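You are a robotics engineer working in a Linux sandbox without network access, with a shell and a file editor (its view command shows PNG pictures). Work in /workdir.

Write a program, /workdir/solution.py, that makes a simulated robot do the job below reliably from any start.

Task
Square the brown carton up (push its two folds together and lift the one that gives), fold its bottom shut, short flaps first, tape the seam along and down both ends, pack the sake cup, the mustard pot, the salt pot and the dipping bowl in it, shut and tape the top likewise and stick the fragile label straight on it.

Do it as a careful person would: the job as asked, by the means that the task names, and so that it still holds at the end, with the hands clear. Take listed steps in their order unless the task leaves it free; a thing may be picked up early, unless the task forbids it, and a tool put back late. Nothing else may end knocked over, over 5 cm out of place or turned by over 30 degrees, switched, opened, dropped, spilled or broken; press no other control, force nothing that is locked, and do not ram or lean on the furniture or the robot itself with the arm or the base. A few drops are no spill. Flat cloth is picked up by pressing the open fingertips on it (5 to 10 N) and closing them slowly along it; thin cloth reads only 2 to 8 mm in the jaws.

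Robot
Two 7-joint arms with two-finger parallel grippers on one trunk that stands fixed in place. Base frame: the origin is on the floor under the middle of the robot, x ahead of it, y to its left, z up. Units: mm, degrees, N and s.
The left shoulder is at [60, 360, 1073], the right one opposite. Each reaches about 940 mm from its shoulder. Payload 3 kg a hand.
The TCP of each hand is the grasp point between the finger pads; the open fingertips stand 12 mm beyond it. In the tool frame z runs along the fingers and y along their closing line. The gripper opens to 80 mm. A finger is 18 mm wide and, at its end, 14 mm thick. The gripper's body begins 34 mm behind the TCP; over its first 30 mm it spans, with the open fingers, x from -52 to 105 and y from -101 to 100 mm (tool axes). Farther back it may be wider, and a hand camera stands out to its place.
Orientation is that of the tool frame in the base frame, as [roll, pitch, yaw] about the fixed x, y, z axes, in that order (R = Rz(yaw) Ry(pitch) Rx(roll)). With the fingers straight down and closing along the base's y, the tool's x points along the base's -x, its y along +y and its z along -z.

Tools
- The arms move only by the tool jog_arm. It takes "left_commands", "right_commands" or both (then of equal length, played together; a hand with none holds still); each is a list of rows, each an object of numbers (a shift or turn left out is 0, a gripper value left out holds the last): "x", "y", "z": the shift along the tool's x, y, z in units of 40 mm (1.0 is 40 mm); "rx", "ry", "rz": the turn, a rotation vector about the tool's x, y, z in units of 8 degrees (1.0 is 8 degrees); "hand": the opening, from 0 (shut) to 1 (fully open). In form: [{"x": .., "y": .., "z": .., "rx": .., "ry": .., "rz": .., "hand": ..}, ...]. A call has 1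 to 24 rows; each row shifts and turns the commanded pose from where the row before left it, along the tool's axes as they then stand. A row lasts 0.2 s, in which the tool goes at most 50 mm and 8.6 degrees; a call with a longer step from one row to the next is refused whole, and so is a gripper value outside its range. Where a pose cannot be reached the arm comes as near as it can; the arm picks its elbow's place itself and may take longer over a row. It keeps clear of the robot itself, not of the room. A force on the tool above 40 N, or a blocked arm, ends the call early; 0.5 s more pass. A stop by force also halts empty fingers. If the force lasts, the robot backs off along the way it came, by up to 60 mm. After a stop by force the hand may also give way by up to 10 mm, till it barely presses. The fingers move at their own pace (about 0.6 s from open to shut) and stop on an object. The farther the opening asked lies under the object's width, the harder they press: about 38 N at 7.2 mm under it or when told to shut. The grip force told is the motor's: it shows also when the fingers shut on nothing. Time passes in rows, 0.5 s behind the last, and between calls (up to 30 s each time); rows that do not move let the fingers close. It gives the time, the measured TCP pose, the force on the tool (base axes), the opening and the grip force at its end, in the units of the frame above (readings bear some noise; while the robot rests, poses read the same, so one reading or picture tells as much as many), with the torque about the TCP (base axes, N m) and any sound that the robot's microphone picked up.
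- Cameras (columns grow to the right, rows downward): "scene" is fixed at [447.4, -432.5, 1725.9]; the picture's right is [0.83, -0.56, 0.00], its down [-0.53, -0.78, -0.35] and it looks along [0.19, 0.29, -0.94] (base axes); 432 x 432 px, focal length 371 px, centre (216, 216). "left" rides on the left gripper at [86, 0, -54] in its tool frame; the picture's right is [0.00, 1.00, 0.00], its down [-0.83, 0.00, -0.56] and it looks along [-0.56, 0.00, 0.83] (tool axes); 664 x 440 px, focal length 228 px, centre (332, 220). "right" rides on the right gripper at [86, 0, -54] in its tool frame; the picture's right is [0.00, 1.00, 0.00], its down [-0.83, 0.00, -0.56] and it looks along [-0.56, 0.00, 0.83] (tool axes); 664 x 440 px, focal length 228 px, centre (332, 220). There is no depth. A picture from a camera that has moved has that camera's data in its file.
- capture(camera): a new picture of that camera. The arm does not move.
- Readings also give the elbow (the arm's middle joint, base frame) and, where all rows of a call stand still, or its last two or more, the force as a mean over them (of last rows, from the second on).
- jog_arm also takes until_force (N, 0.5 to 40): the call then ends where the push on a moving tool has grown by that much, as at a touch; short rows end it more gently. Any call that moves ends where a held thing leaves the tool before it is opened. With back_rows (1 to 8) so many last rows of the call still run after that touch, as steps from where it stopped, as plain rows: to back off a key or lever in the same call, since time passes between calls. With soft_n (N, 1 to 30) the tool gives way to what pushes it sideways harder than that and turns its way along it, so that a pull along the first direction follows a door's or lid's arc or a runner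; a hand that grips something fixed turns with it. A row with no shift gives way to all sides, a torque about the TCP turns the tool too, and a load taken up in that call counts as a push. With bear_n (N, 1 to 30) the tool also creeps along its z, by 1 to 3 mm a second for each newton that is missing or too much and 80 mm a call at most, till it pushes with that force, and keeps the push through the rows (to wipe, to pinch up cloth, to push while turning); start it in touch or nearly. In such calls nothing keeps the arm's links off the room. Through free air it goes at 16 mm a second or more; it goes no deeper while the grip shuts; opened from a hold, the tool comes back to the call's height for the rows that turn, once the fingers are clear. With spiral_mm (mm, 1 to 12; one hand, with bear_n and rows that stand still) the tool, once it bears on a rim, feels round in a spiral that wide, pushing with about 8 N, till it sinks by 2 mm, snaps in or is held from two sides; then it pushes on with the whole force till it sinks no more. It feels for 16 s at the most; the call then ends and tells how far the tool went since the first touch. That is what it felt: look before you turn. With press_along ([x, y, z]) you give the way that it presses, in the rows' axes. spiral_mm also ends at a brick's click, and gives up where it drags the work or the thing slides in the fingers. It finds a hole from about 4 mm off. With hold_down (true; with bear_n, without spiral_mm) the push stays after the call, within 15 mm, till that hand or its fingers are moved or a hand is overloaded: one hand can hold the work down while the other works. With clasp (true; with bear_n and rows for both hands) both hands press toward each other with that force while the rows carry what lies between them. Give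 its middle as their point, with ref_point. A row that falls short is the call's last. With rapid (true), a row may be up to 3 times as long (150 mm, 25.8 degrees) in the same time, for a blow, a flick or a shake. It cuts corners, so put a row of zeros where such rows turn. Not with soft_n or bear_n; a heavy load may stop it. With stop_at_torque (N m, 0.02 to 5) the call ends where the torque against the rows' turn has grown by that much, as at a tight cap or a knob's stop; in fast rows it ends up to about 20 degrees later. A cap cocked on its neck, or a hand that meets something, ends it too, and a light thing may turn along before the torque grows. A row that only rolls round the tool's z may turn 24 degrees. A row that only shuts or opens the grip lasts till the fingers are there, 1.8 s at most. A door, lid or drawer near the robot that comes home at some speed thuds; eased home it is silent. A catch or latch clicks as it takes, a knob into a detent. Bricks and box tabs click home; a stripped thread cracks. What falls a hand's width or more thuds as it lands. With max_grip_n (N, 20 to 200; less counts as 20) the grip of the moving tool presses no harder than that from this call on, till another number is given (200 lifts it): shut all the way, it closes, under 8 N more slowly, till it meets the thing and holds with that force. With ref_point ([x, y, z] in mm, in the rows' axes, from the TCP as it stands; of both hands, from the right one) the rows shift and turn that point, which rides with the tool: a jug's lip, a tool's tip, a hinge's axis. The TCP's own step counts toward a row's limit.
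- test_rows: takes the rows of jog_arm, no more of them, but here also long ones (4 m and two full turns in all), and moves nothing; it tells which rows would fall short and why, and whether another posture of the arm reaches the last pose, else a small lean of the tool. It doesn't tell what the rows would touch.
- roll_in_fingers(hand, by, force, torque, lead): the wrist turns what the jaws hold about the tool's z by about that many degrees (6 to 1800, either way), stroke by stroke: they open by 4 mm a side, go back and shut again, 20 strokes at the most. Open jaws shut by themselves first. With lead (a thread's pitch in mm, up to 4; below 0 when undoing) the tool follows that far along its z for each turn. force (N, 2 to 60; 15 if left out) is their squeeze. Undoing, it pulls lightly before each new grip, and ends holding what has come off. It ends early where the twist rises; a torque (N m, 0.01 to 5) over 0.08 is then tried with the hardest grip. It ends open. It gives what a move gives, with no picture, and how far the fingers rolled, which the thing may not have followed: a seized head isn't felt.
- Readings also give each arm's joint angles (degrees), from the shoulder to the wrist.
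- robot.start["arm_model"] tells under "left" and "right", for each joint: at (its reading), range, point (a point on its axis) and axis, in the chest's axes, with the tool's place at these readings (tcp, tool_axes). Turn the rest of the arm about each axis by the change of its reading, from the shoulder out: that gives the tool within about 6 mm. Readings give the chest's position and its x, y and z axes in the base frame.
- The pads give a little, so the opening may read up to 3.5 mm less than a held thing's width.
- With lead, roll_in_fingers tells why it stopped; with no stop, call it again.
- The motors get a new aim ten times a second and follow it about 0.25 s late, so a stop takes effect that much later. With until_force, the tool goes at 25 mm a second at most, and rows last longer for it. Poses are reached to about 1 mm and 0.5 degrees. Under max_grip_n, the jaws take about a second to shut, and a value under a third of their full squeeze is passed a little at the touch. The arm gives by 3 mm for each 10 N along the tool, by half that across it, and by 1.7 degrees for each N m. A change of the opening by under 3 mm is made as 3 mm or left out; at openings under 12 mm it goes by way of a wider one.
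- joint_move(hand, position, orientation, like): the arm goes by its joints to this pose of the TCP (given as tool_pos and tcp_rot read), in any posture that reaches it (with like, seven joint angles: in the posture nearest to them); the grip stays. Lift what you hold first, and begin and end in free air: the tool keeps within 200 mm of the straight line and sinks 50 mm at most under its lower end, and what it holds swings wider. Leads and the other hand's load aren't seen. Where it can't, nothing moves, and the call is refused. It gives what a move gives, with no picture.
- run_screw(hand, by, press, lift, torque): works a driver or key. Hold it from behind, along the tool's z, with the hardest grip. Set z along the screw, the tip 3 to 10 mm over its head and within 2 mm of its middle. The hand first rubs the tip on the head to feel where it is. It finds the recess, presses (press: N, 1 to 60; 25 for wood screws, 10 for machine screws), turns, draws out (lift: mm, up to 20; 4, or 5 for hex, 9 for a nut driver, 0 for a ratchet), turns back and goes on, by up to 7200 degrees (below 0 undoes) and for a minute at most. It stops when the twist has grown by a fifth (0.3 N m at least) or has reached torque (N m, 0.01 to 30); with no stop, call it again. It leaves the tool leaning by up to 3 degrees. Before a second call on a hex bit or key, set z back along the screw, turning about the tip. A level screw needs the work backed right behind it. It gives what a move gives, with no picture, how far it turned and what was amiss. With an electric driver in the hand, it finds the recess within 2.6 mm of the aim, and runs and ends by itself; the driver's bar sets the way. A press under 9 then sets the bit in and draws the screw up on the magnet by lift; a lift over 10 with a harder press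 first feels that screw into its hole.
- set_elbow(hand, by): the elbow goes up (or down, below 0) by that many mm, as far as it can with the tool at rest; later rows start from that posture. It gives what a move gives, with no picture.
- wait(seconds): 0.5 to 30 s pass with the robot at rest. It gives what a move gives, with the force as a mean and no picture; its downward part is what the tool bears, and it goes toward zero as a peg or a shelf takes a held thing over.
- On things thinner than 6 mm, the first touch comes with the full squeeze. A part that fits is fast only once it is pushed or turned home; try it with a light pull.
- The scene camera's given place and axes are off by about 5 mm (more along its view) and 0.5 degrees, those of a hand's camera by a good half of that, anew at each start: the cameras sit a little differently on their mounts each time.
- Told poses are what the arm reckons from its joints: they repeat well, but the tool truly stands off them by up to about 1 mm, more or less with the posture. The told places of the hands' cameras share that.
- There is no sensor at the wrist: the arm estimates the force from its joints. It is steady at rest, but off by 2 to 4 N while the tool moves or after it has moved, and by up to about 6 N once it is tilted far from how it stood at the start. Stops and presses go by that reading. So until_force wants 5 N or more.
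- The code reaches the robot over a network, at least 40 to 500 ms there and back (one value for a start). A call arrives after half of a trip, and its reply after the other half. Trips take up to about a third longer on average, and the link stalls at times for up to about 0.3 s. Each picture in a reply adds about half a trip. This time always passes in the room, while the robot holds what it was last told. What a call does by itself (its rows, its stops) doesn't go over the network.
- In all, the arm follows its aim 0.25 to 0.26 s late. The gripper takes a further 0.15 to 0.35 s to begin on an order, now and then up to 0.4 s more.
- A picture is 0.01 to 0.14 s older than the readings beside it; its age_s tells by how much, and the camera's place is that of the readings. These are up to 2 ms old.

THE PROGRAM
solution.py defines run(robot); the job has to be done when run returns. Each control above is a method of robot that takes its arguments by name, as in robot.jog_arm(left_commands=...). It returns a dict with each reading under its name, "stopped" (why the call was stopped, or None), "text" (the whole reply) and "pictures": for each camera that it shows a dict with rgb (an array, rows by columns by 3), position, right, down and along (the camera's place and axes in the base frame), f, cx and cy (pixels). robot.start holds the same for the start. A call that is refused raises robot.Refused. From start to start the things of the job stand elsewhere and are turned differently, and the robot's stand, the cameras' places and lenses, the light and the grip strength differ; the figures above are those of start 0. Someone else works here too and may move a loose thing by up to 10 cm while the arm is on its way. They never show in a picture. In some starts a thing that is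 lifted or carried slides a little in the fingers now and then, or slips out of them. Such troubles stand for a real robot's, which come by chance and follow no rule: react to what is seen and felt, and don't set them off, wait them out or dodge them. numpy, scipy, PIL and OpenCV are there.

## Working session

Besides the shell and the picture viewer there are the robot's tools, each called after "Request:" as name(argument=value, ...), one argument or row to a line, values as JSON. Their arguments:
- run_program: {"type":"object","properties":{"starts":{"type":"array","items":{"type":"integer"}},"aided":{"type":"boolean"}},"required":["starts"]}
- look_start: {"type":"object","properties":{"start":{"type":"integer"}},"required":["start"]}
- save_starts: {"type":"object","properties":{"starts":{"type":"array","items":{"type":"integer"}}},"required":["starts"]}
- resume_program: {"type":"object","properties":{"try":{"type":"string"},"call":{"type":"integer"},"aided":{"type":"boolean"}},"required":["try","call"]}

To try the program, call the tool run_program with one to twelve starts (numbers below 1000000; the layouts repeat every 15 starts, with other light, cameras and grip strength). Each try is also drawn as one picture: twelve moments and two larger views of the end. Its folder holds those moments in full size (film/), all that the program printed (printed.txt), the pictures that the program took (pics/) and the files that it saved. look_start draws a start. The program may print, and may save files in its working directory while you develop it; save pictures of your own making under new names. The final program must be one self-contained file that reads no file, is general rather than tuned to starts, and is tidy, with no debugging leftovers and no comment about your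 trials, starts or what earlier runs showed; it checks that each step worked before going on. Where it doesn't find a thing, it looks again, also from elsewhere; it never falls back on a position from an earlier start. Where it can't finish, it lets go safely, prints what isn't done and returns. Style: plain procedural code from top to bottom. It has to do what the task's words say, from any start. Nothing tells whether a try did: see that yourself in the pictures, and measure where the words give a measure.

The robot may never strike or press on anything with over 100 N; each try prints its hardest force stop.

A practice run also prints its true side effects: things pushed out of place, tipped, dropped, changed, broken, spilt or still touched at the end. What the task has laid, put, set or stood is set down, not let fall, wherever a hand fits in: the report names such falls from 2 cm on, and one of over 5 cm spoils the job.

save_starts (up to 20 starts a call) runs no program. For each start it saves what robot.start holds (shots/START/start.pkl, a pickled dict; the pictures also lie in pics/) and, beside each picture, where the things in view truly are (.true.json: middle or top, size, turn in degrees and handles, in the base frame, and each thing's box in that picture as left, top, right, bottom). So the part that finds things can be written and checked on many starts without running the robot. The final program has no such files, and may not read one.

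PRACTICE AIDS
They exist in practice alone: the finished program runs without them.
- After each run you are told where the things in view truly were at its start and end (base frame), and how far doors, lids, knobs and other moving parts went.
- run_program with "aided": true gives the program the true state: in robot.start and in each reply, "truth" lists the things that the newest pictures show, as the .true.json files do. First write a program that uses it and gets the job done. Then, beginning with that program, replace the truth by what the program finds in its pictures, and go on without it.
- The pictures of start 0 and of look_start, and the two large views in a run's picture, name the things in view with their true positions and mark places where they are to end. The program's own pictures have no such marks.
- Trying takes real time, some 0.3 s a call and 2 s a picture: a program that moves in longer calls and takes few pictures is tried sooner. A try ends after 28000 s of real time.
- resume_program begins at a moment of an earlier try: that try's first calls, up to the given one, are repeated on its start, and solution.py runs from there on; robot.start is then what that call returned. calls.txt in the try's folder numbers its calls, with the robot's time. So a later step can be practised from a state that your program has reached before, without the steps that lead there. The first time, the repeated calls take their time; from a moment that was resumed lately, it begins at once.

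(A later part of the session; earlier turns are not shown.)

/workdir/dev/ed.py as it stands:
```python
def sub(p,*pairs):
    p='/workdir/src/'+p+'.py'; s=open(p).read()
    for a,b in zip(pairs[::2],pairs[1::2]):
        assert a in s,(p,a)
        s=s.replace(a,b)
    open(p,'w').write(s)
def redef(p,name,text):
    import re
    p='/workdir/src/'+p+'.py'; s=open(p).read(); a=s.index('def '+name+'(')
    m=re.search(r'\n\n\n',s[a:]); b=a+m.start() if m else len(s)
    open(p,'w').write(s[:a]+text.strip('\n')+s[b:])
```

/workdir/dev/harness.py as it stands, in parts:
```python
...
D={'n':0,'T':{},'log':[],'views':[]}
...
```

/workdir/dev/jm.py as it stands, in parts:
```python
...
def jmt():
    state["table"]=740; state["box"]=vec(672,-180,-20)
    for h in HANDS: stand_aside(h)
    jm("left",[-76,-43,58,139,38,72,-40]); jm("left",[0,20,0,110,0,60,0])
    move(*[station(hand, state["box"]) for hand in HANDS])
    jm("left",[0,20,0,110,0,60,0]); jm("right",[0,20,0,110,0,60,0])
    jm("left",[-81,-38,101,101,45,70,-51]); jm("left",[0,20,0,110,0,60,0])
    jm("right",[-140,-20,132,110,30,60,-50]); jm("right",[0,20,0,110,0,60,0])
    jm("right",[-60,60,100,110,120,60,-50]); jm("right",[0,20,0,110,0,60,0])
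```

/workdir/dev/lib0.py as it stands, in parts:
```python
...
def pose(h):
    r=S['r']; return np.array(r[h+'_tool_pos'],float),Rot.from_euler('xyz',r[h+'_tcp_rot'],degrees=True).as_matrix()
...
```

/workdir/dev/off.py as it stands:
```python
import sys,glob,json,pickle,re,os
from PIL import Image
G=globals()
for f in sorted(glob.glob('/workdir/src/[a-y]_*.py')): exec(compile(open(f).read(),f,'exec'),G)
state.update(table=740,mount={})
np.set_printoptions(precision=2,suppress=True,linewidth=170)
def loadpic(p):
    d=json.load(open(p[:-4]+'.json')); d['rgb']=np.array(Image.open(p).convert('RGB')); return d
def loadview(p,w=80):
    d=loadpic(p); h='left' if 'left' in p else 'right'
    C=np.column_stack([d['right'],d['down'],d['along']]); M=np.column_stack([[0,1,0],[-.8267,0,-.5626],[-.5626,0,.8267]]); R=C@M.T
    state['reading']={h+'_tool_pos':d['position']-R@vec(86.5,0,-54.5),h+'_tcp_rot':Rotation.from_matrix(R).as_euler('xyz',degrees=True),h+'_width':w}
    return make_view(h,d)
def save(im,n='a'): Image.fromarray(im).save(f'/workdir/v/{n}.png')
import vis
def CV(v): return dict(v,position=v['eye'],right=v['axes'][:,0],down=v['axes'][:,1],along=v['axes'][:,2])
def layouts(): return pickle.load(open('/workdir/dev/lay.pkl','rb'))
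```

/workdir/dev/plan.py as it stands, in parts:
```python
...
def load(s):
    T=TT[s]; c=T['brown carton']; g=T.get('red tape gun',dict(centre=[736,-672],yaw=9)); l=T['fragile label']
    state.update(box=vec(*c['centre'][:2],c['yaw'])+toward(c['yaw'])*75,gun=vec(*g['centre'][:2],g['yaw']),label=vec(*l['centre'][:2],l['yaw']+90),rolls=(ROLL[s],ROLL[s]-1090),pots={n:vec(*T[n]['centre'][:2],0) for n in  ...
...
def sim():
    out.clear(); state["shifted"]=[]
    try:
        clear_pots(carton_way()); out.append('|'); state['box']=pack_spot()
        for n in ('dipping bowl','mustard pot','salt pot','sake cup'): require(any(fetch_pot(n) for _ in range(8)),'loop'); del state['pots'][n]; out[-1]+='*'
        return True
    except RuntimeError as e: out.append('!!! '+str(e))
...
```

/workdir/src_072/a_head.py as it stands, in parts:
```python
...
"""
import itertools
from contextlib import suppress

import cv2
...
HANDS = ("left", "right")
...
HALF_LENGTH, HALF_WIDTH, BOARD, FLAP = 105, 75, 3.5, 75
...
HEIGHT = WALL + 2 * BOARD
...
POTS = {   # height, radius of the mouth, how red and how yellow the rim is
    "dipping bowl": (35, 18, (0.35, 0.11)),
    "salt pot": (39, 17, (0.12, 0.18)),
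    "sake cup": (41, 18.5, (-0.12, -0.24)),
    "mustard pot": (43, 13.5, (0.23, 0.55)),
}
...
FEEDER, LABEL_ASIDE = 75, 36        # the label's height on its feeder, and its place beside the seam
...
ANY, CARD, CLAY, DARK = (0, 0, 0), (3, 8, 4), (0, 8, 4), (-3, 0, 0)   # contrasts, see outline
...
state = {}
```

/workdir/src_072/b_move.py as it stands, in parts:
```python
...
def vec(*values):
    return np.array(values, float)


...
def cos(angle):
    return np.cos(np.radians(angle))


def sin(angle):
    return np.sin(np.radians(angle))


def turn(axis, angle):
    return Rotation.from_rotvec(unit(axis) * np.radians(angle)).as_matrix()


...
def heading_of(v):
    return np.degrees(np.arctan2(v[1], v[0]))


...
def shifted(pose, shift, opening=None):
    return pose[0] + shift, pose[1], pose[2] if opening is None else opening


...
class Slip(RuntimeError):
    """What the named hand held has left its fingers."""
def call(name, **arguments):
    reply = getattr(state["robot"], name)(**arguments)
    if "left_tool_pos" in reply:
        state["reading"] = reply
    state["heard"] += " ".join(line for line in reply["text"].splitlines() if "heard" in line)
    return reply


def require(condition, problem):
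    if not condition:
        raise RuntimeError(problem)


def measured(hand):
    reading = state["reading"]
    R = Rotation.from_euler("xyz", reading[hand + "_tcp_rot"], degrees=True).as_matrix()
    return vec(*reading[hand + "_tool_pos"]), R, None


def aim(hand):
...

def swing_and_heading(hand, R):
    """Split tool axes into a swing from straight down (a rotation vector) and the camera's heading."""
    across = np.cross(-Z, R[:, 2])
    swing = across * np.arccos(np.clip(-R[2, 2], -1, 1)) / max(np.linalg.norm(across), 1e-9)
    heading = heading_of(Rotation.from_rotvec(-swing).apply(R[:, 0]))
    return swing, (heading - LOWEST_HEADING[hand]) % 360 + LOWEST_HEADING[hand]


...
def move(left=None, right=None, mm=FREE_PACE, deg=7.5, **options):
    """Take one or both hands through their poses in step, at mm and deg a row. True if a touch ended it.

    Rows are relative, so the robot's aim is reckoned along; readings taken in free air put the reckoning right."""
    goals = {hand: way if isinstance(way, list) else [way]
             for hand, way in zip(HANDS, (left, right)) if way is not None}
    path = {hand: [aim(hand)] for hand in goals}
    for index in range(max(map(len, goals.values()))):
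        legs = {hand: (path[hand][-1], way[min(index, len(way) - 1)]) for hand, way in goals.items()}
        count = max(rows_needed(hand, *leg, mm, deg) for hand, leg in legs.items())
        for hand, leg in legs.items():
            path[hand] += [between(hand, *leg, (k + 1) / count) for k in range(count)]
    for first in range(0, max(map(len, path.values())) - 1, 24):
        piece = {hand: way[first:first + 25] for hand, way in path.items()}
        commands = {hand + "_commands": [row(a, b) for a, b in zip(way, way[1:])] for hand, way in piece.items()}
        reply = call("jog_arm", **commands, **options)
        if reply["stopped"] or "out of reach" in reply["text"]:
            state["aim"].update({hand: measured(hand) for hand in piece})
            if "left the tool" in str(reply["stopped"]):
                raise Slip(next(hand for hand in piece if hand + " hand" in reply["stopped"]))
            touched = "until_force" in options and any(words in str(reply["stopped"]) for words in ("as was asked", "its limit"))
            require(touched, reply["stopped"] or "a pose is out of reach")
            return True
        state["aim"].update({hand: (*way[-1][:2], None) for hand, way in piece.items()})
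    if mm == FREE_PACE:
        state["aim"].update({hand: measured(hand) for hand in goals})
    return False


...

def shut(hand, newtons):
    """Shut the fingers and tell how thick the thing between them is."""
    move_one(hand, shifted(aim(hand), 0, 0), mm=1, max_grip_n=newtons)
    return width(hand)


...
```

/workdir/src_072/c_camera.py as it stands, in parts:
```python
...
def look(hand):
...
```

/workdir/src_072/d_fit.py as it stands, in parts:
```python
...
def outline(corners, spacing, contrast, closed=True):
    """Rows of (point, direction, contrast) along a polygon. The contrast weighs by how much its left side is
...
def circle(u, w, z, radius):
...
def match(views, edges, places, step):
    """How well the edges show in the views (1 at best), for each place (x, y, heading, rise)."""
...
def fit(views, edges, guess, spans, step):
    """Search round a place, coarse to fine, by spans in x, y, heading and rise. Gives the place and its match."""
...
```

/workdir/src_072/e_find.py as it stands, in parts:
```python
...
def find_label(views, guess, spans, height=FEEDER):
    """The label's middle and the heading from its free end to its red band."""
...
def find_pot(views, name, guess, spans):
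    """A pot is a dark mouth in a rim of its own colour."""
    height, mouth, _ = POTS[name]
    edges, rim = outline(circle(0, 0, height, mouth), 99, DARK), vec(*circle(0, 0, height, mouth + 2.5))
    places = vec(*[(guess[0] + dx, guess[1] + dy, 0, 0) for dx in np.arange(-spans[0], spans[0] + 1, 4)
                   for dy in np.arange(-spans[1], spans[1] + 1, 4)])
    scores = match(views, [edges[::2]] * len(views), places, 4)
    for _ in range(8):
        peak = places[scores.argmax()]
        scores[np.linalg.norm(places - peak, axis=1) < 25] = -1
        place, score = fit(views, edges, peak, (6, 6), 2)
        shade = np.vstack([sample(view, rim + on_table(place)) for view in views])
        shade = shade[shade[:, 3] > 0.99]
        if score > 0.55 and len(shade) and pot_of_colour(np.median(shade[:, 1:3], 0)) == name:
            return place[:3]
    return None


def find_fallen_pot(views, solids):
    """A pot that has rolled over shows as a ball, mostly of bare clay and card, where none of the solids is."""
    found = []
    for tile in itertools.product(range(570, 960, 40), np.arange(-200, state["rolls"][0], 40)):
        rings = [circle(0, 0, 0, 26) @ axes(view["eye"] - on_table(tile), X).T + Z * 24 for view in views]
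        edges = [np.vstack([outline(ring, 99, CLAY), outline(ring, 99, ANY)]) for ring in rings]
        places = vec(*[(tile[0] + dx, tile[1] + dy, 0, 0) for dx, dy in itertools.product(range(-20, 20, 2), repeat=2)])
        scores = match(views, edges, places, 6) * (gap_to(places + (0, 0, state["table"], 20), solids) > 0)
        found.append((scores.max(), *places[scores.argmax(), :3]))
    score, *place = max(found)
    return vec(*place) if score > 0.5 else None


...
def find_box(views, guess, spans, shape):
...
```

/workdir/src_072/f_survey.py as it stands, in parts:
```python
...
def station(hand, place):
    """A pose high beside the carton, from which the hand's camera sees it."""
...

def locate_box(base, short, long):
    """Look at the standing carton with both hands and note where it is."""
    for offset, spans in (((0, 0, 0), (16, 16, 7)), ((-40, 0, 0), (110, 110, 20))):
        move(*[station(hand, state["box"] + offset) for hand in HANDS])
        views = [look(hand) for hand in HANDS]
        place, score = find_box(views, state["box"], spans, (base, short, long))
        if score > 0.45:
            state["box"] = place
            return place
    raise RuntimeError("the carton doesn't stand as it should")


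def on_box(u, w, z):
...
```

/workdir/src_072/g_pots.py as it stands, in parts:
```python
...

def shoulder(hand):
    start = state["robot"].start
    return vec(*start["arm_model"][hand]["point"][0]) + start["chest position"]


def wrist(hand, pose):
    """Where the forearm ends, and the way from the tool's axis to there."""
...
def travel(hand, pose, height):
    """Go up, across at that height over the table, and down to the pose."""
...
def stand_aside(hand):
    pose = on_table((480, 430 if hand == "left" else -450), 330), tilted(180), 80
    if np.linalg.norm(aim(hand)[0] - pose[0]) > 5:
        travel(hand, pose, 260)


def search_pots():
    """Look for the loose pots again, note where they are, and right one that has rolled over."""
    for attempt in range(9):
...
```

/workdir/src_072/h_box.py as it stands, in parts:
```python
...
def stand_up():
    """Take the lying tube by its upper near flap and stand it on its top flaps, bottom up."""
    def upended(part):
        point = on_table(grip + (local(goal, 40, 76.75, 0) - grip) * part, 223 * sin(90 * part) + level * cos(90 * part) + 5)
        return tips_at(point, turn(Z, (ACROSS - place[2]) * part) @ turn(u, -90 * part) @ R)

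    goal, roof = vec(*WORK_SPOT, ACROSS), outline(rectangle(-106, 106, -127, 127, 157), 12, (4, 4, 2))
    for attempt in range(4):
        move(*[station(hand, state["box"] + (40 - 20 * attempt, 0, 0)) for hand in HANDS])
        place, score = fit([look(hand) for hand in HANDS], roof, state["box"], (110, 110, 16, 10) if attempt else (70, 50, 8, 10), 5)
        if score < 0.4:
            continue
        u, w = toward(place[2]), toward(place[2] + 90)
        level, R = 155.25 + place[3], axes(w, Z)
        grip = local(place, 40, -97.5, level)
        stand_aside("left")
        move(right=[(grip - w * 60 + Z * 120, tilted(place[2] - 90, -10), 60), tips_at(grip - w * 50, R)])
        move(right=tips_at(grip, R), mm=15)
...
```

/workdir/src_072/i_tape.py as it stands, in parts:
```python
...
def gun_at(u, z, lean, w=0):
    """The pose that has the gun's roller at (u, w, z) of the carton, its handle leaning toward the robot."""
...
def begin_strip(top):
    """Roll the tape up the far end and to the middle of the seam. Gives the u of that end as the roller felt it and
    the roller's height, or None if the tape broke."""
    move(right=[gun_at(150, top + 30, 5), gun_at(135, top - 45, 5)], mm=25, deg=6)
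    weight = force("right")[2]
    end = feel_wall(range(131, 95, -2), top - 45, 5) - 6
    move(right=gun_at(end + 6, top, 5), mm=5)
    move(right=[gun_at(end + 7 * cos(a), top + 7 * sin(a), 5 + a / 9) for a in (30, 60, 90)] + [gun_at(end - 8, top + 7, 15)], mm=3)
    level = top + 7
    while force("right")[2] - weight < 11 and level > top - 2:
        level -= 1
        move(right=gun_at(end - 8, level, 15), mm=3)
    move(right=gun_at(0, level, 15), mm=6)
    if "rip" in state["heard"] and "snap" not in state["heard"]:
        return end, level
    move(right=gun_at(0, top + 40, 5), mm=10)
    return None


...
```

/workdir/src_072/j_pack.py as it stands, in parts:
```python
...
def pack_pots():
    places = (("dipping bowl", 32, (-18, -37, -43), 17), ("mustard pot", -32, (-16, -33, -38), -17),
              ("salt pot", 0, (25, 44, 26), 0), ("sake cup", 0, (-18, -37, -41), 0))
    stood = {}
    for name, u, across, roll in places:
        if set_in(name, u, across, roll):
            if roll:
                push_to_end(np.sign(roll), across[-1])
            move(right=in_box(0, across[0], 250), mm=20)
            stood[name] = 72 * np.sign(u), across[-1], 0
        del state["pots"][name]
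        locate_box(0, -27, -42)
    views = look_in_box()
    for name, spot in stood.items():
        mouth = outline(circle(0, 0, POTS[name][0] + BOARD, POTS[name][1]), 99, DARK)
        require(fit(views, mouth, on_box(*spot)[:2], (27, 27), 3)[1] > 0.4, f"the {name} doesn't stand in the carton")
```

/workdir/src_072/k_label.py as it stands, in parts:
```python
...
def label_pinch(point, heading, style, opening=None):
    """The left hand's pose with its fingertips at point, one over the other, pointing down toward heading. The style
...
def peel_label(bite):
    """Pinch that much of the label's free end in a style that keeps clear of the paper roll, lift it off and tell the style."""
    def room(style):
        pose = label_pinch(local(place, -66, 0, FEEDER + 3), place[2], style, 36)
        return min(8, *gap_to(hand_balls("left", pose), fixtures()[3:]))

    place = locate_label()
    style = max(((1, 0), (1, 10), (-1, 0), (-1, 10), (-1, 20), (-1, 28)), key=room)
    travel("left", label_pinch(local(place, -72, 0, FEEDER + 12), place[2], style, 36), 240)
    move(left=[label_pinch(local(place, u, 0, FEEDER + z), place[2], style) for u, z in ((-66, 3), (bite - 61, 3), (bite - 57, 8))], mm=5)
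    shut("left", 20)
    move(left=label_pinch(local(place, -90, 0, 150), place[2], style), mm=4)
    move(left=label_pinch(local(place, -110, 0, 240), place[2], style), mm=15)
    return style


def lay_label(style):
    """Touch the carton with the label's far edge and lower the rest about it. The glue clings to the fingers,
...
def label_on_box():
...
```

```bash
cd /workdir/dev; cat > ib.py <<'EOF'
from off import *
for d in sorted(glob.glob('/workdir/runs/06[567]*')+glob.glob('/workdir/runs/07[3-9]*')+glob.glob('/workdir/runs/08*')):
    if not os.path.exists(d+'/at_close_top.pkl'): continue
    state.update(pickle.load(open(d+'/at_close_top.pkl','rb')))
    eye=on_box(0,0,290)
    ps=[p for p in sorted(glob.glob(d+'/pics/*_right.json')) if np.linalg.norm(json.load(open(p))['position']-eye)<70]
    if not ps: continue
    v=loadview(ps[-1][:-5]+'.png'); out=''
    for n,spot in (("dipping bowl",(72,-43)),("mustard pot",(-72,-38)),("salt pot",(0,20)),("sake cup",(0,-41))):
        for c in (DARK,ANY):
            p,s=fit([v],outline(circle(0,0,POTS[n][0]+BOARD,POTS[n][1]),99,c),on_box(*spot,0)[:2],(27,27),3)
            out+=f" {np.round((turn(Z,-state['box'][2])@(p[:3]-state['box']))[:2]).astype(int).tolist()}{s:.2f}".replace(', ',',')
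        out+=' |'
    # empty floor
    out+=' empty '+' '.join(f"{fit([v],outline(circle(0,0,42,17),99,c),on_box(u,45,0)[:2],(20,20),3)[1]:.2f}" for c in (DARK,ANY) for u in (-70,70))
    print(d.split('/')[-1].replace('_start',':'),out)
EOF
python3 ib.py
```

```text
065:15  [76,-36]0.91 [76,-37]0.97 | [-76,-30]0.83 [-77,-32]0.98 | [2,17]0.89 [2,17]0.96 | [1,-41]0.78 [0,-34]0.97 | empty 0.18 0.20 0.45 0.46
065:21  [74,-35]0.85 [75,-35]0.96 | [-77,-37]0.86 [-77,-36]0.97 | [1,16]0.85 [1,16]0.95 | [0,-39]0.66 [0,-32]0.96 | empty 0.26 0.23 0.47 0.40
065:25  [73,-36]0.86 [74,-36]0.96 | [-73,-38]0.86 [-73,-38]0.98 | [-1,21]0.83 [-1,21]0.95 | [1,-39]0.69 [2,-33]0.96 | empty 0.19 0.28 0.47 0.47
065:27  [77,-41]0.88 [78,-41]0.97 | [-75,-33]0.71 [-75,-34]0.98 | [2,16]0.88 [2,16]0.96 | [0,-42]0.73 [0,-37]0.97 | empty 0.20 0.19 0.47 0.46
065:29  [74,-40]0.87 [74,-41]0.96 | [-77,-31]0.87 [-77,-31]0.97 | [1,16]0.87 [1,16]0.96 | [-2,-43]0.79 [-2,-36]0.96 | empty 0.27 0.23 0.54 0.49
065:8  [75,-39]0.86 [77,-40]0.96 | [-76,-39]0.86 [-76,-39]0.97 | [0,18]0.85 [0,18]0.95 | [1,-42]0.74 [0,-36]0.96 | empty 0.25 0.22 0.46 0.48
066:21  [74,-38]0.80 [76,-40]0.96 | [-77,-35]0.79 [-77,-35]0.95 | [1,16]0.88 [1,16]0.96 | [0,-40]0.69 [1,-34]0.96 | empty 0.21 0.21 0.46 0.41
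066:22  [76,-38]0.79 [78,-38]0.94 | [-75,-35]0.87 [-75,-35]0.98 | [3,17]0.83 [2,17]0.95 | [2,-40]0.59 [2,-33]0.96 | empty 0.34 0.26 0.54 0.55
066:24  [74,-38]0.86 [74,-38]0.95 | [-76,-40]0.90 [-77,-40]0.98 | [-3,15]0.87 [-3,15]0.95 | [-3,-40]0.67 [-1,-33]0.96 | empty 0.22 0.26 0.44 0.46
066:26  [77,-39]0.81 [77,-40]0.96 | [-77,-36]0.66 [-77,-36]0.98 | [2,16]0.83 [2,16]0.94 | [-2,-40]0.79 [-1,-34]0.95 | empty 0.20 0.16 0.46 0.45
066:28  [75,-35]0.90 [76,-36]0.97 | [-78,-30]0.74 [-78,-31]0.97 | [5,13]0.88 [5,13]0.96 | [4,-40]0.74 [4,-35]0.96 | empty 0.32 0.26 0.52 0.40
067:16  [76,-40]0.82 [76,-39]0.95 | [-80,-37]0.86 [-81,-37]0.97 | [-1,20]0.84 [-1,20]0.95 | [1,-38]0.67 [1,-32]0.96 | empty 0.23 0.22 0.47 0.45
067:19  [74,-40]0.87 [74,-40]0.96 | [-76,-36]0.83 [-75,-36]0.97 | [2,16]0.89 [2,16]0.96 | [0,-43]0.58 [2,-39]0.96 | empty 0.24 0.27 0.48 0.50
067:2  [76,-35]0.89 [77,-35]0.96 | [-75,-35]0.82 [-76,-35]0.98 | [3,16]0.88 [2,15]0.96 | [-2,-40]0.65 [-1,-35]0.97 | empty 0.24 0.21 0.48 0.47
067:3  [78,-42]0.85 [78,-42]0.95 | [-75,-38]0.78 [-76,-39]0.97 | [3,18]0.89 [3,18]0.96 | [3,-41]0.67 [2,-35]0.96 | empty 0.18 0.17 0.47 0.41
073:102  [74,-41]0.78 [74,-42]0.93 | [-77,-32]0.83 [-78,-33]0.97 | [-1,17]0.87 [-1,17]0.96 | [-1,-41]0.49 [1,-35]0.95 | empty 0.26 0.23 0.48 0.45
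073:104  [75,-39]0.87 [76,-39]0.96 | [-76,-34]0.85 [-76,-36]0.97 | [-1,15]0.90 [-2,15]0.97 | [0,-40]0.62 [2,-34]0.97 | empty 0.23 0.24 0.49 0.43
```

```bash
cd /workdir; cat > dev/bs.py <<'EOF'
import glob,re,collections,numpy as np,sys
S=collections.defaultdict(list)
for f in sorted(sum([glob.glob(f'/workdir/runs/{p}_*/log.txt') for p in sys.argv[1:] or ['06[5-7]','07[3-9]']],[])):
    for l in open(f):
        if l.startswith('=='): st=l.split()[1]; k=0
        m=re.match(r"   find_box.*\]\), \(([\d.]+)\)",l)
        if m: S[st,min(k,4)].append(float(m[1])); k+=1
for k,v in S.items(): print(k,len(v),np.round(sorted(v)[:3],2),round(np.median(v),2))
EOF
python3 dev/bs.py; grep -h -o "out of reach.\{0,140\}" runs/0[0-6]*/log.txt runs/0[0-3]*/printed.txt 2>/dev/null | sed 's/[0-9.]\+/N/g' | cut -c1-130 | sort | uniq -c | sort -rn | head -8; cat dev/ed.py
```

```text
('close_bottom', 0) 24 [0.58 0.58 0.58] 0.61
('close_bottom', 1) 24 [0.56 0.57 0.59] 0.61
('close_bottom', 2) 23 [0.6  0.6  0.63] 0.66
('tape_bottom', 0) 19 [0.45 0.65 0.66] 0.69
('open_top', 0) 18 [0.64 0.65 0.65] 0.69
('open_top', 1) 18 [0.63 0.65 0.65] 0.69
('open_top', 2) 18 [0.53 0.56 0.56] 0.6
('open_top', 3) 18 [0.55 0.56 0.57] 0.6
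('pack_pots', 0) 18 [0.54 0.56 0.56] 0.6
('pack_pots', 1) 17 [0.55 0.56 0.57] 0.61
('pack_pots', 2) 17 [0.57 0.58 0.59] 0.61
('pack_pots', 3) 17 [0.55 0.56 0.57] 0.61
('close_top', 0) 17 [0.55 0.57 0.57] 0.59
('close_top', 1) 17 [0.63 0.64 0.64] 0.68
('tape_top', 0) 16 [0.6  0.6  0.61] 0.64
('tape_top', 1) 1 [0.65] 0.65
     18 out of reach, approached as far as the arm can: row N (row N: the arm is stretched; short by N mm and N degrees) stops so far: N, 
     10 out of reach, approached as far as the arm can: row N (row N: joint N at its end (N is at the shoulder); short by N mm and N degre
      4 out of reach, approached as far as the arm can: row N (row N: the arm is stretched; short by N mm and N degrees) C[N,-N,N]/-N/N lw
      3 out of reach, approached as far as the arm can: row N (row N: the arm would meet the other arm; short by N mm and N degrees) stops
      3 out of reach")
      3 out of reach
      2 out of reach, approached as far as the arm can: row N (row N: the arm is stretched; short 
      2 out of reach, approached as far as the arm can: row N (row N: joint N, N at its end (N is at the shoulder); short by N mm and N de
def sub(p,*pairs):
    p='/workdir/src/'+p+'.py'; s=open(p).read()
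    for a,b in zip(pairs[::2],pairs[1::2]):
        assert a in s,(p,a)
        s=s.replace(a,b)
    open(p,'w').write(s)
def redef(p,name,text):
    import re
    p='/workdir/src/'+p+'.py'; s=open(p).read(); a=s.index('def '+name+'(')
    m=re.search(r'\n\n\n',s[a:]); b=a+m.start() if m else len(s)
    open(p,'w').write(s[:a]+text.strip('\n')+s[b:])
```

```bash
cd /workdir/dev; cat > e22.py <<'EOF'
from ed import *
sub('a_head','import itertools\n','import itertools\nimport re\n')
sub('b_move','''        if reply["stopped"] or "out of reach" in reply["text"]:
            state["aim"].update({hand: measured(hand) for hand in piece})
            if "left the tool" in str(reply["stopped"]):
                raise Slip(next(hand for hand in piece if hand + " hand" in reply["stopped"]))
            touched = "until_force" in options and any(words in str(reply["stopped"]) for words in ("as was asked", "its limit"))
            require(touched, reply["stopped"] or "a pose is out of reach")
            return True
        state["aim"].update({hand: (*way[-1][:2], None) for hand, way in piece.items()})
''','''        stop, short = reply["stopped"], re.search(r"row (\\d+): [^;]*; short by ([\\d.]+) mm and ([\\d.]+) degrees", reply["text"])
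        state["aim"].update({hand: measured(hand) if stop or short else (*way[-1][:2], None) for hand, way in piece.items()})
        if stop and "left the tool" in stop:
            raise Slip(next(hand for hand in piece if hand + " hand" in stop))
        if stop:
            require("until_force" in options and ("as was asked" in stop or "its limit" in stop), stop)
            return True
        if short:   # the call ended at that row
            require(float(short[2]) < 15 and float(short[3]) < 5, "a pose is out of reach, " + short[0])
            rest = {hand: way[first + int(short[1]) + 1:] for hand, way in path.items()}
            return any(rest.values()) and move(**rest, mm=mm, deg=deg, **options)
''','''def shut(hand, newtons):''','''def unwind(hand):
    """Rows let the elbow drift till joints come to their ends. With the hand in free air, set it upright again."""
    reading, heading = state["reading"], heading_of(aim(hand)[0] - shoulder(hand))
    angles = reading[hand + "_joint angles"]
    if abs(angles[2]) > 30:
        with suppress(state["robot"].Refused):
            call("joint_move", hand=hand, position=reading[hand + "_tool_pos"], orientation=reading[hand + "_tcp_rot"],
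                 like=[float(-heading if hand == "left" else heading), 0, 0, angles[3], 0, 60, angles[6]])
            state["aim"][hand] = measured(hand)


def shut(hand, newtons):''','''def swing_and_heading(hand, R):''','''def shoulder(hand):
    start = state["robot"].start
    return vec(*start["arm_model"][hand]["point"][0]) + start["chest position"]


def swing_and_heading(hand, R):''')
sub('g_pots','''def shoulder(hand):
    start = state["robot"].start
    return vec(*start["arm_model"][hand]["point"][0]) + start["chest position"]


''','','''        travel(hand, pose, 260)


def search''','''        travel(hand, pose, 260)
        unwind(hand)


def search''')
redef('f_survey','locate_box','''
def look_from_stations(place):
    move(*[station(hand, place) for hand in HANDS])
    for hand in HANDS:
        unwind(hand)
    return [look(hand) for hand in HANDS]


def locate_box(base, short, long):
    """Look at the standing carton with both hands and note where it is."""
    for offset, spans, least in (((0, 0, 0), (16, 16, 7), 0.53), ((-40, 0, 0), (110, 110, 20), 0.45)):
        place, score = find_box(look_from_stations(state["box"] + offset), state["box"], spans, (base, short, long))
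        if score > least:
            state["box"] = place
            return place
    raise RuntimeError("the carton doesn't stand as it should")
''')
sub('h_box','''        move(*[station(hand, state["box"] + (40 - 20 * attempt, 0, 0)) for hand in HANDS])
        place, score = fit([look(hand) for hand in HANDS], roof,''','''        views = look_from_stations(state["box"] + (40 - 20 * attempt, 0, 0))
        place, score = fit(views, roof,''')
sub('k_label','''    move(*[station(hand, state["box"]) for hand in HANDS])
    return find_label([look(hand) for hand in HANDS], (''','''    return find_label(look_from_stations(state["box"]), (''')
sub('j_pack','stood[name] = 72 * np.sign(u), across[-1], 0','stood[name] = 72 * np.sign(u), 0.7 * across[-1], 0',
'99, DARK)','99, ANY)','(27, 27), 3)[1] > 0.4,','(27, 32), 3)[1] > 0.7,')
sub('i_tape','gun_at(end - 8, top + 7, 15)','gun_at(end - 20, top + 7, 15)','gun_at(end - 8, level, 15)','gun_at(end - 20, level, 15)')
EOF
python3 e22.py; cat > lb.py <<'EOF'
def lbt():
    r=state["reading"]; print(r["left_joint angles"], r["left_tool_pos"], r["left_tcp_rot"], r["left_elbow"], r["right_tool_pos"])
    state["table"]=740; state["box"]=vec(677,-180,-20)
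    goal=shifted(label_pinch(on_box(57 - 100 * cos(55), LABEL_ASIDE, HEIGHT + 100 * sin(55)), -20, (1,0)),Z*40)
    try: move(left=goal,mm=20)
    except RuntimeError as e: print(e)
    r=state["reading"]; print(r["left_joint angles"], r["left_tool_pos"], goal[0])
EOF
cd ..; dev/build add=lb.py only=lbt
```

```text
built 1692
```

Request:
resume_program(
  try="072_start104",
  call=419,
  aided=true,
)

```text
start 104: the program ran to its end; ended at 1076 s after 1 calls; force stops 0; side effects: pk label is still touched; picture: runs/075_start104/film.png
truly, at the start (base frame, mm): brown carton middle [762.0, -235.0, 742.0], turned -84.0 degrees; sake cup middle [676.0, -17.0, 760.0], turned 65.0 degrees; brown carton inside top [718.0, -240.0, 818.0], turned -84.0 degrees; mustard pot middle [789.0, -9.0, 761.0], turned 163.0 degrees; salt pot middle [754.0, 163.0, 759.0], turned -166.0 degrees; dipping bowl middle [722.0, 70.0, 757.0], turned 177.0 degrees; fragile label middle [892.0, 91.0, 815.0], turned -109.0 degrees; brown carton front bottom flap middle [674.0, -245.0, 742.0], turned to 0.0 degrees (shut 90.0, open 0.0); brown carton left bottom flap middle [674.0, -215.0, 748.0], turned to 0.0 degrees (shut 90.0, open 0.0); brown carton back bottom flap middle [691.0, -394.0, 751.0], turned to 0.0 degrees (shut 90.0, open 0.0); brown carton left wall middle [759.0, -205.0, 748.0], turned to 2.0 degrees (shut 90.0, open 0.0); brown carton back wall middle [779.0, -384.0, 751.0], turned to 178.0 degrees (shut 90.0, open 0.0); brown carton left top flap middle [843.0, -196.0, 748.0], turned to 0.0 degrees (shut 90.0, open 0.0); brown carton front top flap middle [850.0, -225.0, 742.0], turned to 0.0 degrees (shut 90.0, open 0.0); brown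 carton back top flap middle [867.0, -374.0, 751.0], turned to 0.0 degrees (shut 90.0, open 0.0); label feeder middle [916.0, 83.0, 777.0], turned -109.0 degrees
truly, at the end (base frame, mm): brown carton middle [653.0, -253.0, 792.0], turned 160.0 degrees; sake cup middle [662.0, -217.0, 764.0], turned 149.0 degrees; brown carton inside top [679.0, -181.0, 748.0], turned 160.0 degrees; mustard pot middle [593.0, -186.0, 769.0], turned 58.0 degrees; salt pot middle [682.0, -165.0, 763.0], turned -25.0 degrees; dipping bowl middle [734.0, -240.0, 765.0], turned 89.0 degrees; fragile label middle [714.0, -146.0, 936.0], turned -117.0 degrees; brown carton back top flap middle [688.0, -143.0, 843.0], turned to 90.3 degrees (shut 90.0, open 0.0); brown carton right top flap middle [613.0, -156.0, 839.0], turned to 90.0 degrees (shut 90.0, open 0.0); brown carton front top flap middle [666.0, -218.0, 843.0], turned to 90.2 degrees (shut 90.0, open 0.0); brown carton left top flap middle [742.0, -205.0, 839.0], turned to 90.0 degrees (shut 90.0, open 0.0); brown carton back wall middle [701.0, -107.0, 792.0], turned to 91.7 degrees (shut 90.0, open 0.0); brown carton right wall middle [577.0, -144.0, 792.0], turned to 88.3 degrees (shut 90.0, open 0.0); brown carton left wall middle [778.0, -217.0, 792.0], turned to 88.3 degrees (shut 90.0, open 0.0); brown carton back bottom flap middle [688.0, -143.0, 742.0], turned to 90.0 degrees (shut 90.0, open 0.0); brown carton left bottom flap middle [742.0, -205.0, 745.0], turned to 89.7 degrees (shut 90.0, open 0.0)
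truly, parts that move: brown carton front bottom flap turns from 90 (shut) to 0 (open) degrees: 0 at the start, 0 to 90.3 on the way, 90 at the end; brown carton left bottom flap turns from 90 (shut) to 0 (open) degrees: 0 at the start, 0 to 142.4 on the way, 89.7 at the end; brown carton back bottom flap turns from 90 (shut) to 0 (open) degrees: 0 at the start, -1.3 to 90.3 on the way, 90 at the end; brown carton left wall turns from 90 (shut) to 0 (open) degrees: 2 at the start, 2 to 134.3 on the way, 88.3 at the end; brown carton back wall turns from 90 (shut) to 0 (open) degrees: 178 at the start, 45.7 to 178 on the way, 91.7 at the end; brown carton left top flap turns from 90 (shut) to 0 (open) degrees: 0 at the start, -59.2 to 125.9 on the way, 90 at the end; brown carton front top flap turns from 90 (shut) to 0 (open) degrees: 0 at the start, -88.4 to 90.6 on the way, 90.2 at the end; brown carton back top flap turns from 90 (shut) to 0 (open) degrees: 0 at the start, -87.3 to 90.3 on the way, 90.3 at the end
[53.5, 52.7, -60.6, 81.2, -104.6, -26.4, 45.0] [780.0, 130.2, 988.0] [129.7, -6.3, 79.3] [282.0, 181.1, 1232.0] [479.9, -449.4, 1070.5]
a pose is out of reach, row 15: joint 5, 6 at its end (1 is at the shoulder); short by 15.0 mm and 0.0 degrees
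[58.9, 62.3, -39.6, 45.1, -162.7, -32.8, 112.4] [684.4, -125.6, 976.5] [ 680.3 -142.9  975.1]
OK to lbt 1
```

```bash
cd /workdir; cat > dev/pq3.py <<'EOF'
import pickle,glob,sys,numpy as np,collections
pat=sys.argv[1:] or ['06[5-7]','07[3-9]']
M=collections.defaultdict(list)
for f in sorted(sum([glob.glob(f'/workdir/runs/{p}_*/dev.pkl') for p in pat],[])):
    q=pickle.load(open(f,'rb'))['q']
    rows=[r for r in q if r[1] in('peel_label','lay_label')]
    if len(rows)>8: print(f.split('/')[3].replace('_start',':'),*[','.join(str(int(r[2][j])) for j in (2,4,5)) for r in [rows[k] for k in (0,1,3,4,5,7)]],sep=' | ')
    for h in (0,1):
        m=collections.defaultdict(lambda:999)
        for r in q: m[r[1]]=min(m[r[1]],r[2+h][5])
        for k,v in m.items(): M['LR'[h],k].append(v)
print({k:np.sort(v)[:3].astype(int).tolist() for k,v in M.items() if min(v)<15})
EOF
python3 dev/pq3.py
```

```text
065:15 | -24,-106,5 | -23,-97,4 | -25,-99,6 | -25,-81,9 | -8,-68,8 | -25,-97,1
065:25 | -8,-101,0 | -3,-84,3 | -8,-93,1 | -2,-77,5 | 4,-77,14 | 0,-103,13
065:27 | 33,19,-30 | 29,22,-27 | 34,22,-27 | 36,26,-19 | -73,56,21 | -75,53,26
065:29 | -50,-65,-19 | -27,-74,-7 | -53,-72,-20 | -22,-74,-2 | -12,-64,21 | -19,-79,16
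065:8 | -36,-35,2 | -31,-34,6 | -36,-37,4 | -35,-39,9 | -24,-44,1 | -45,-41,-13
066:21 | 26,29,-21 | 18,33,-15 | 24,34,-19 | 17,40,-11 | -44,51,3 | -26,53,-11
066:22 | -17,-84,13 | -13,-78,15 | -16,-82,15 | -13,-74,19 | -4,-70,24 | -10,-85,20
066:24 | -10,-91,13 | -8,-84,14 | -9,-87,15 | -5,-77,18 | 4,-77,13 | 0,-104,12
066:26 | -27,-60,1 | -18,-56,6 | -26,-62,3 | -20,-59,8 | -14,-62,6 | -44,-86,-9
066:28 | -54,-37,-24 | -50,-38,-20 | -56,-40,-21 | -57,-48,-11 | -27,-45,4 | -47,-46,-10
067:16 | 2,17,-16 | 1,17,-11 | 3,18,-15 | -1,22,-9 | -38,35,0 | -27,37,-13
067:19 | -14,3,-27 | -13,2,-23 | -15,1,-24 | -21,2,-16 | -37,20,-1 | -32,20,-13
067:2 | 32,20,-22 | 27,22,-17 | 33,23,-19 | 33,28,-12 | -44,52,4 | -25,54,-12
067:3 | -50,-38,-2 | -45,-37,0 | -51,-40,1 | -53,-42,9 | -26,-43,1 | -46,-40,-12
073:104 | -46,-57,-18 | -25,-62,-6 | -43,-63,-16 | -22,-70,-3 | -13,-63,20 | -21,-78,14
{('L', 'pick_pot'): [-3, 0, 4], ('L', 'shift_pot'): [7, 8, 18], ('L', 'leave_pot'): [-12, 7, 8], ('L', 'look_from'): [4, 5, 5], ('L', 'drag'): [7, 8, 20], ('L', 'square_up'): [-6, -3, 0], ('L', 'hold_seam'): [4, 5, 5], ('L', 'take_gun'): [4, 5, 5], ('L', 'lay_strip'): [4, 5, 5], ('L', 'begin_strip'): [4, 5, 5], ('L', 'feel_wall'): [4, 5, 5], ('L', 'hold_beside_seam'): [5, 6, 6], ('L', 'peel_label'): [-30, -27, -24], ('L', 'lay_label'): [-16, -15, -15], ('R', 'survey'): [10, 11, 11], ('R', 'pick_pot'): [3, 6, 7], ('R', 'shift_pot'): [-5, -5, 12], ('R', 'leave_pot'): [-5, -5, 12], ('R', 'turn_box'): [8, 8, 8], ('R', 'fold_long_flaps'): [13, 13, 13], ('R', 'hold_seam'): [13, 13, 13], ('R', 'take_gun'): [12, 13, 14], ('R', 'begin_strip'): [13, 14, 15], ('R', 'hold_beside_seam'): [13, 15, 15], ('R', 'end_strip'): [4, 5, 6], ('R', 'lay_gun'): [12, 13, 13], ('R', 'set_in'): [-10, -10, -9], ('R', 'pack_pots'):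 [12, 12, 13], ('R', 'fold_long_flaps_over_pots'): [13, 13, 13], ('L', 'recover_gun'): [7, 8, 23], ('L', 'put_pot'): [-12, 45], ('L', 'grip_handle'): [5, 24, 39], ('R', 'hover'): [9, 13], ('R', 'grip_pot'): [7, 9], ('R', 'put_pot'): [13, 41], ('L', 'lbt'): [-32]}
```

```bash
cd /workdir/dev; cat > e23.py <<'EOF'
from ed import *
sub('b_move','''    """Rows let the elbow drift till joints come to their ends. With the hand in free air, set it upright again."""''',
'''    """Rows let the elbow and the wrist drift till joints come to their ends. With the hand in free air, undo that."""''',
'if abs(angles[2]) > 30:','if abs(angles[2]) > 30 or abs(angles[4]) > 90:',
'''            require(float(short[2]) < 15 and float(short[3]) < 5, "a pose is out of reach, " + short[0])
''','''            require(float(short[2]) < 10 + mm, "a pose is out of reach, " + short[0])
            for hand in piece:
                if "at its end" in short[0] and aim(hand)[0][2] > state["table"] + 220:
                    unwind(hand)
''',' and ([\\d.]+) degrees','')
sub('k_label','''240), place[2], style), mm=15)
''','''240), place[2], style), mm=15)
    unwind("left")
''')
EOF
python3 e23.py; cat > lb.py <<'EOF'
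def lbt():
    state["table"]=740; state["box"]=vec(677,-180,-20)
    unwind("left"); print(state["reading"]["left_joint angles"])
    lay_label((1,0)); print(label_on_box())
    for r in D['q']: print(r[1],np.round(r[2]),end='; ')
EOF
cd ..; dev/build add=lb.py only=lbt; grep -n '"table"' src/f_survey.py; sed -n '/^def survey/,/^def station/p' src/f_survey.py
```

```text
built 1694
15:        state["table"] = np.percentile(heights[abs(heights - commonest) < 16], 25)
19:        state["table"] += flat[3]
def survey():
    """Look at the bench from several sides, calibrate the hand cameras and find the things of the job."""
    views = [make_view(hand, state["reading"]["pictures"][hand]) for hand in HANDS]
    stations = [((600, 180, 1100, 180, 12), (600, -350, 1100, 180, 12)),
                ((640, 90, 1040, 90, 10), (640, -260, 1040, 120, 10)),
                ((780, 160, 1060, 0, 30), (780, -380, 1060, 360, 30)),
                ((700, 250, 1010, 150, 30), (720, -480, 1010, 240, 30))]
    for offset in (vec(0, 0, 0), vec(-50, -60, 60)):
        for pair in stations:
            move(*[eye_at(station[:3] + offset, tilted(*station[3:])) for station in pair])
            views += [look(hand) for hand in HANDS]
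        heights = calibrate(views)
        heights = heights[(heights > 550) & (heights < 900)]
        commonest = max(heights, key=lambda z: (abs(heights - z) < 3).sum())
        state["table"] = np.percentile(heights[abs(heights - commonest) < 16], 25)
        flat = find_flat(views[3::2], (740, -220, -90), (120, 300, 40), 12)
        if flat is None:
            continue
        state["table"] += flat[3]
        state["box"] = flat[:3]
        state["gun"] = find_gun(views[3::2], (820, -540, 5), (170, 250, 55))
        state["label"] = find_label(views[2::2], (860, 180, 0), (110, 250, 45))
        state["pots"] = {name: find_pot(views[2:], name, (750, 100), (220, 400)) for name in POTS}
        if all(place is not None for place in (state["gun"], state["label"], *state["pots"].values())):
            leftmost = max(state["label"][1] + 35, *(place[1] for place in state["pots"].values()))
            state["rolls"], state["gun home"] = find_rolls(views, leftmost, state["gun"][1] - 50), state["gun"]
            return
    raise RuntimeError("not all things of the job can be seen")


def station(hand, place):
```

Request:
resume_program(
  try="072_start104",
  call=419,
  aided=true,
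)

```text
start 104: the program ran to its end; ended at 1114 s after 19 calls; force stops 0; side effects: none; picture: runs/076_start104/film.png
truly, at the start (base frame, mm): brown carton middle [762.0, -235.0, 742.0], turned -84.0 degrees; sake cup middle [676.0, -17.0, 760.0], turned 65.0 degrees; brown carton inside top [718.0, -240.0, 818.0], turned -84.0 degrees; mustard pot middle [789.0, -9.0, 761.0], turned 163.0 degrees; salt pot middle [754.0, 163.0, 759.0], turned -166.0 degrees; dipping bowl middle [722.0, 70.0, 757.0], turned 177.0 degrees; fragile label middle [892.0, 91.0, 815.0], turned -109.0 degrees; brown carton front bottom flap middle [674.0, -245.0, 742.0], turned to 0.0 degrees (shut 90.0, open 0.0); brown carton left bottom flap middle [674.0, -215.0, 748.0], turned to 0.0 degrees (shut 90.0, open 0.0); brown carton back bottom flap middle [691.0, -394.0, 751.0], turned to 0.0 degrees (shut 90.0, open 0.0); brown carton left wall middle [759.0, -205.0, 748.0], turned to 2.0 degrees (shut 90.0, open 0.0); brown carton back wall middle [779.0, -384.0, 751.0], turned to 178.0 degrees (shut 90.0, open 0.0); brown carton left top flap middle [843.0, -196.0, 748.0], turned to 0.0 degrees (shut 90.0, open 0.0); brown carton front top flap middle [850.0, -225.0, 742.0], turned to 0.0 degrees (shut 90.0, open 0.0); brown carton back top flap middle [867.0, -374.0, 751.0], turned to 0.0 degrees (shut 90.0, open 0.0); label feeder middle [916.0, 83.0, 777.0], turned -109.0 degrees
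truly, at the end (base frame, mm): brown carton middle [653.0, -253.0, 792.0], turned 160.0 degrees; fragile label middle [681.0, -155.0, 845.0], turned -118.0 degrees; brown carton front top flap middle [666.0, -218.0, 843.0], turned to 90.2 degrees (shut 90.0, open 0.0); brown carton right top flap middle [613.0, -156.0, 839.0], turned to 90.0 degrees (shut 90.0, open 0.0); brown carton back top flap middle [688.0, -143.0, 843.0], turned to 90.3 degrees (shut 90.0, open 0.0); brown carton right wall middle [577.0, -144.0, 792.0], turned to 88.3 degrees (shut 90.0, open 0.0); brown carton left top flap middle [742.0, -205.0, 839.0], turned to 90.0 degrees (shut 90.0, open 0.0); brown carton back wall middle [701.0, -107.0, 792.0], turned to 91.7 degrees (shut 90.0, open 0.0); brown carton left wall middle [778.0, -217.0, 792.0], turned to 88.3 degrees (shut 90.0, open 0.0)
truly, parts that move: brown carton front bottom flap turns from 90 (shut) to 0 (open) degrees: 0 at the start, 0 to 0 on the way, 0 at the end; brown carton left bottom flap turns from 90 (shut) to 0 (open) degrees: 0 at the start, 0 to 0 on the way, 0 at the end; brown carton back bottom flap turns from 90 (shut) to 0 (open) degrees: 0 at the start, 0 to 0 on the way, 0 at the end; brown carton left wall turns from 90 (shut) to 0 (open) degrees: 2 at the start, 2 to 88.3 on the way, 88.3 at the end; brown carton back wall turns from 90 (shut) to 0 (open) degrees: 178 at the start, 91.7 to 178 on the way, 91.7 at the end; brown carton left top flap turns from 90 (shut) to 0 (open) degrees: 0 at the start, 0 to 90 on the way, 90 at the end; brown carton front top flap turns from 90 (shut) to 0 (open) degrees: 0 at the start, 0 to 90.2 on the way, 90.2 at the end; brown carton back top flap turns from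 90 (shut) to 0 (open) degrees: 0 at the start, 0 to 90.3 on the way, 90.3 at the end
[53.5, 52.7, -60.6, 81.2, -104.6, -26.4, 45.0]
[ 684.3 -153.7  -28.4]
lay_label [  59.   62.  -40.   45. -162.  -33.  112.]; lay_label [  60.   68.  -42.   41. -160.  -32.  115.]; lay_label [  72.   62.  -50.   71. -133.  -17.   90.]; lay_label [  72.   62.  -50.   71. -133.  -17.   90.]; lay_label [  72.   62.  -50.   71. -133.  -17.   90.]; lay_label [  72.   62.  -50.   71. -133.  -17.   90.]; lay_label [  72.   62.  -50.   71. -133.  -17.   90.]; lay_label [  76.   54.  -49.   82. -135.  -13.   88.]; lay_label [  84.   47.  -56.   90. -136.  -16.   87.]; lay_label [  84.   47.  -56.   90. -136.  -16.   87.]; look_from_stations [  67.   41.  -36.   78. -162.  -33.  118.]; unwind [ -9.  30.  52. 113. -78.  29.   2.]; unwind [ -9.  30.  52. 113. -78.  29.   2.]; look_from_stations [-25.  30.  70. 101. -29.  62.  -7.]; unwind [ 18.  13.  18. 103.  -1.  57. -24.]; OK to lbt 17
```

```bash
cd /workdir/dev; cat > lb.py <<'EOF'
def jm(hand, pose, like):
    try:
        out=call("joint_move", hand=hand, position=pose[0].tolist(), orientation=Rotation.from_matrix(pose[1]).as_euler("xyz",degrees=True).tolist(), like=like)
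        print('->', np.round(out[hand+"_joint angles"]), out["time_s"], out["stopped"])
    except state["robot"].Refused as e: print('refused',str(e)[:260])
def lbt():
    state["table"]=740; state["box"]=vec(677,-180,-20)
    jm("left",aim("left"),[18,0,0,81,0,60,45])
    for by in (200,200):
        r=call("set_elbow",hand="left",by=by); print(np.round(r["left_joint angles"]),r["time_s"])
    jm("left",aim("left"),[18,0,0,81,0,60,-40])
    lay_label((1,10)); print(label_on_box())
    for r in D['q'][2:]: print(r[1][:3],np.round(r[2]).astype(int)[[2,4,5]],end='; ')
EOF
cd ..; dev/build add=lb.py only=lbt
```

```text
built 1702
```

Request:
resume_program(
  try="072_start104",
  call=419,
  aided=true,
)

```text
start 104: the program ran to its end; ended at 1536 s after 991 calls; force stops 0; side effects: pk label is still touched; picture: runs/077_start104/film.png
truly, at the start (base frame, mm): brown carton middle [762.0, -235.0, 742.0], turned -84.0 degrees; sake cup middle [676.0, -17.0, 760.0], turned 65.0 degrees; brown carton inside top [718.0, -240.0, 818.0], turned -84.0 degrees; mustard pot middle [789.0, -9.0, 761.0], turned 163.0 degrees; salt pot middle [754.0, 163.0, 759.0], turned -166.0 degrees; dipping bowl middle [722.0, 70.0, 757.0], turned 177.0 degrees; fragile label middle [892.0, 91.0, 815.0], turned -109.0 degrees; brown carton front bottom flap middle [674.0, -245.0, 742.0], turned to 0.0 degrees (shut 90.0, open 0.0); brown carton left bottom flap middle [674.0, -215.0, 748.0], turned to 0.0 degrees (shut 90.0, open 0.0); brown carton back bottom flap middle [691.0, -394.0, 751.0], turned to 0.0 degrees (shut 90.0, open 0.0); brown carton left wall middle [759.0, -205.0, 748.0], turned to 2.0 degrees (shut 90.0, open 0.0); brown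 carton back wall middle [779.0, -384.0, 751.0], turned to 178.0 degrees (shut 90.0, open 0.0); brown carton left top flap middle [843.0, -196.0, 748.0], turned to 0.0 degrees (shut 90.0, open 0.0); brown carton front top flap middle [850.0, -225.0, 742.0], turned to 0.0 degrees (shut 90.0, open 0.0); brown carton back top flap middle [867.0, -374.0, 751.0], turned to 0.0 degrees (shut 90.0, open 0.0); label feeder middle [916.0, 83.0, 777.0], turned -109.0 degrees
truly, at the end (base frame, mm): brown carton middle [653.0, -253.0, 792.0], turned 160.0 degrees; fragile label middle [727.0, -97.0, 945.0], turned -111.0 degrees; brown carton back top flap middle [688.0, -143.0, 843.0], turned to 90.3 degrees (shut 90.0, open 0.0); brown carton right top flap middle [613.0, -156.0, 839.0], turned to 90.0 degrees (shut 90.0, open 0.0); brown carton back wall middle [701.0, -107.0, 792.0], turned to 91.7 degrees (shut 90.0, open 0.0); brown carton left top flap middle [742.0, -205.0, 839.0], turned to 90.0 degrees (shut 90.0, open 0.0); brown carton front top flap middle [666.0, -218.0, 843.0], turned to 90.2 degrees (shut 90.0, open 0.0); brown carton right wall middle [577.0, -144.0, 792.0], turned to 88.3 degrees (shut 90.0, open 0.0); brown carton left wall middle [778.0, -217.0, 792.0], turned to 88.3 degrees (shut 90.0, open 0.0); label feeder middle [916.0, 83.0, 777.0], turned -109.0 degrees; carton leaflet middle [1057.0, -265.0, 873.0], turned -90.0 degrees
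truly, parts that move: brown carton front bottom flap turns from 90 (shut) to 0 (open) degrees: 0 at the start, 0 to 0 on the way, 0 at the end; brown carton left bottom flap turns from 90 (shut) to 0 (open) degrees: 0 at the start, 0 to 0 on the way, 0 at the end; brown carton back bottom flap turns from 90 (shut) to 0 (open) degrees: 0 at the start, 0 to 0 on the way, 0 at the end; brown carton left wall turns from 90 (shut) to 0 (open) degrees: 2 at the start, 2 to 88.3 on the way, 88.3 at the end; brown carton back wall turns from 90 (shut) to 0 (open) degrees: 178 at the start, 91.7 to 178 on the way, 91.7 at the end; brown carton left top flap turns from 90 (shut) to 0 (open) degrees: 0 at the start, 0 to 90 on the way, 90 at the end; brown carton front top flap turns from 90 (shut) to 0 (open) degrees: 0 at the start, 0 to 90.2 on the way, 90.2 at the end; brown carton back top flap turns from 90 (shut) to 0 (open) degrees: 0 at the start, 0 to 90.3 on the way, 90.3 at the end
refused it found no way there; nothing moved
[  50.   50.  -54.   80. -114.  -23.   51.] 1073.8
[  47.   48.  -48.   77. -126.  -21.   60.] 1075.0
refused it found no way there; nothing moved
FAILED in lbt 494 RecursionError('maximum recursion depth exceeded')
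```

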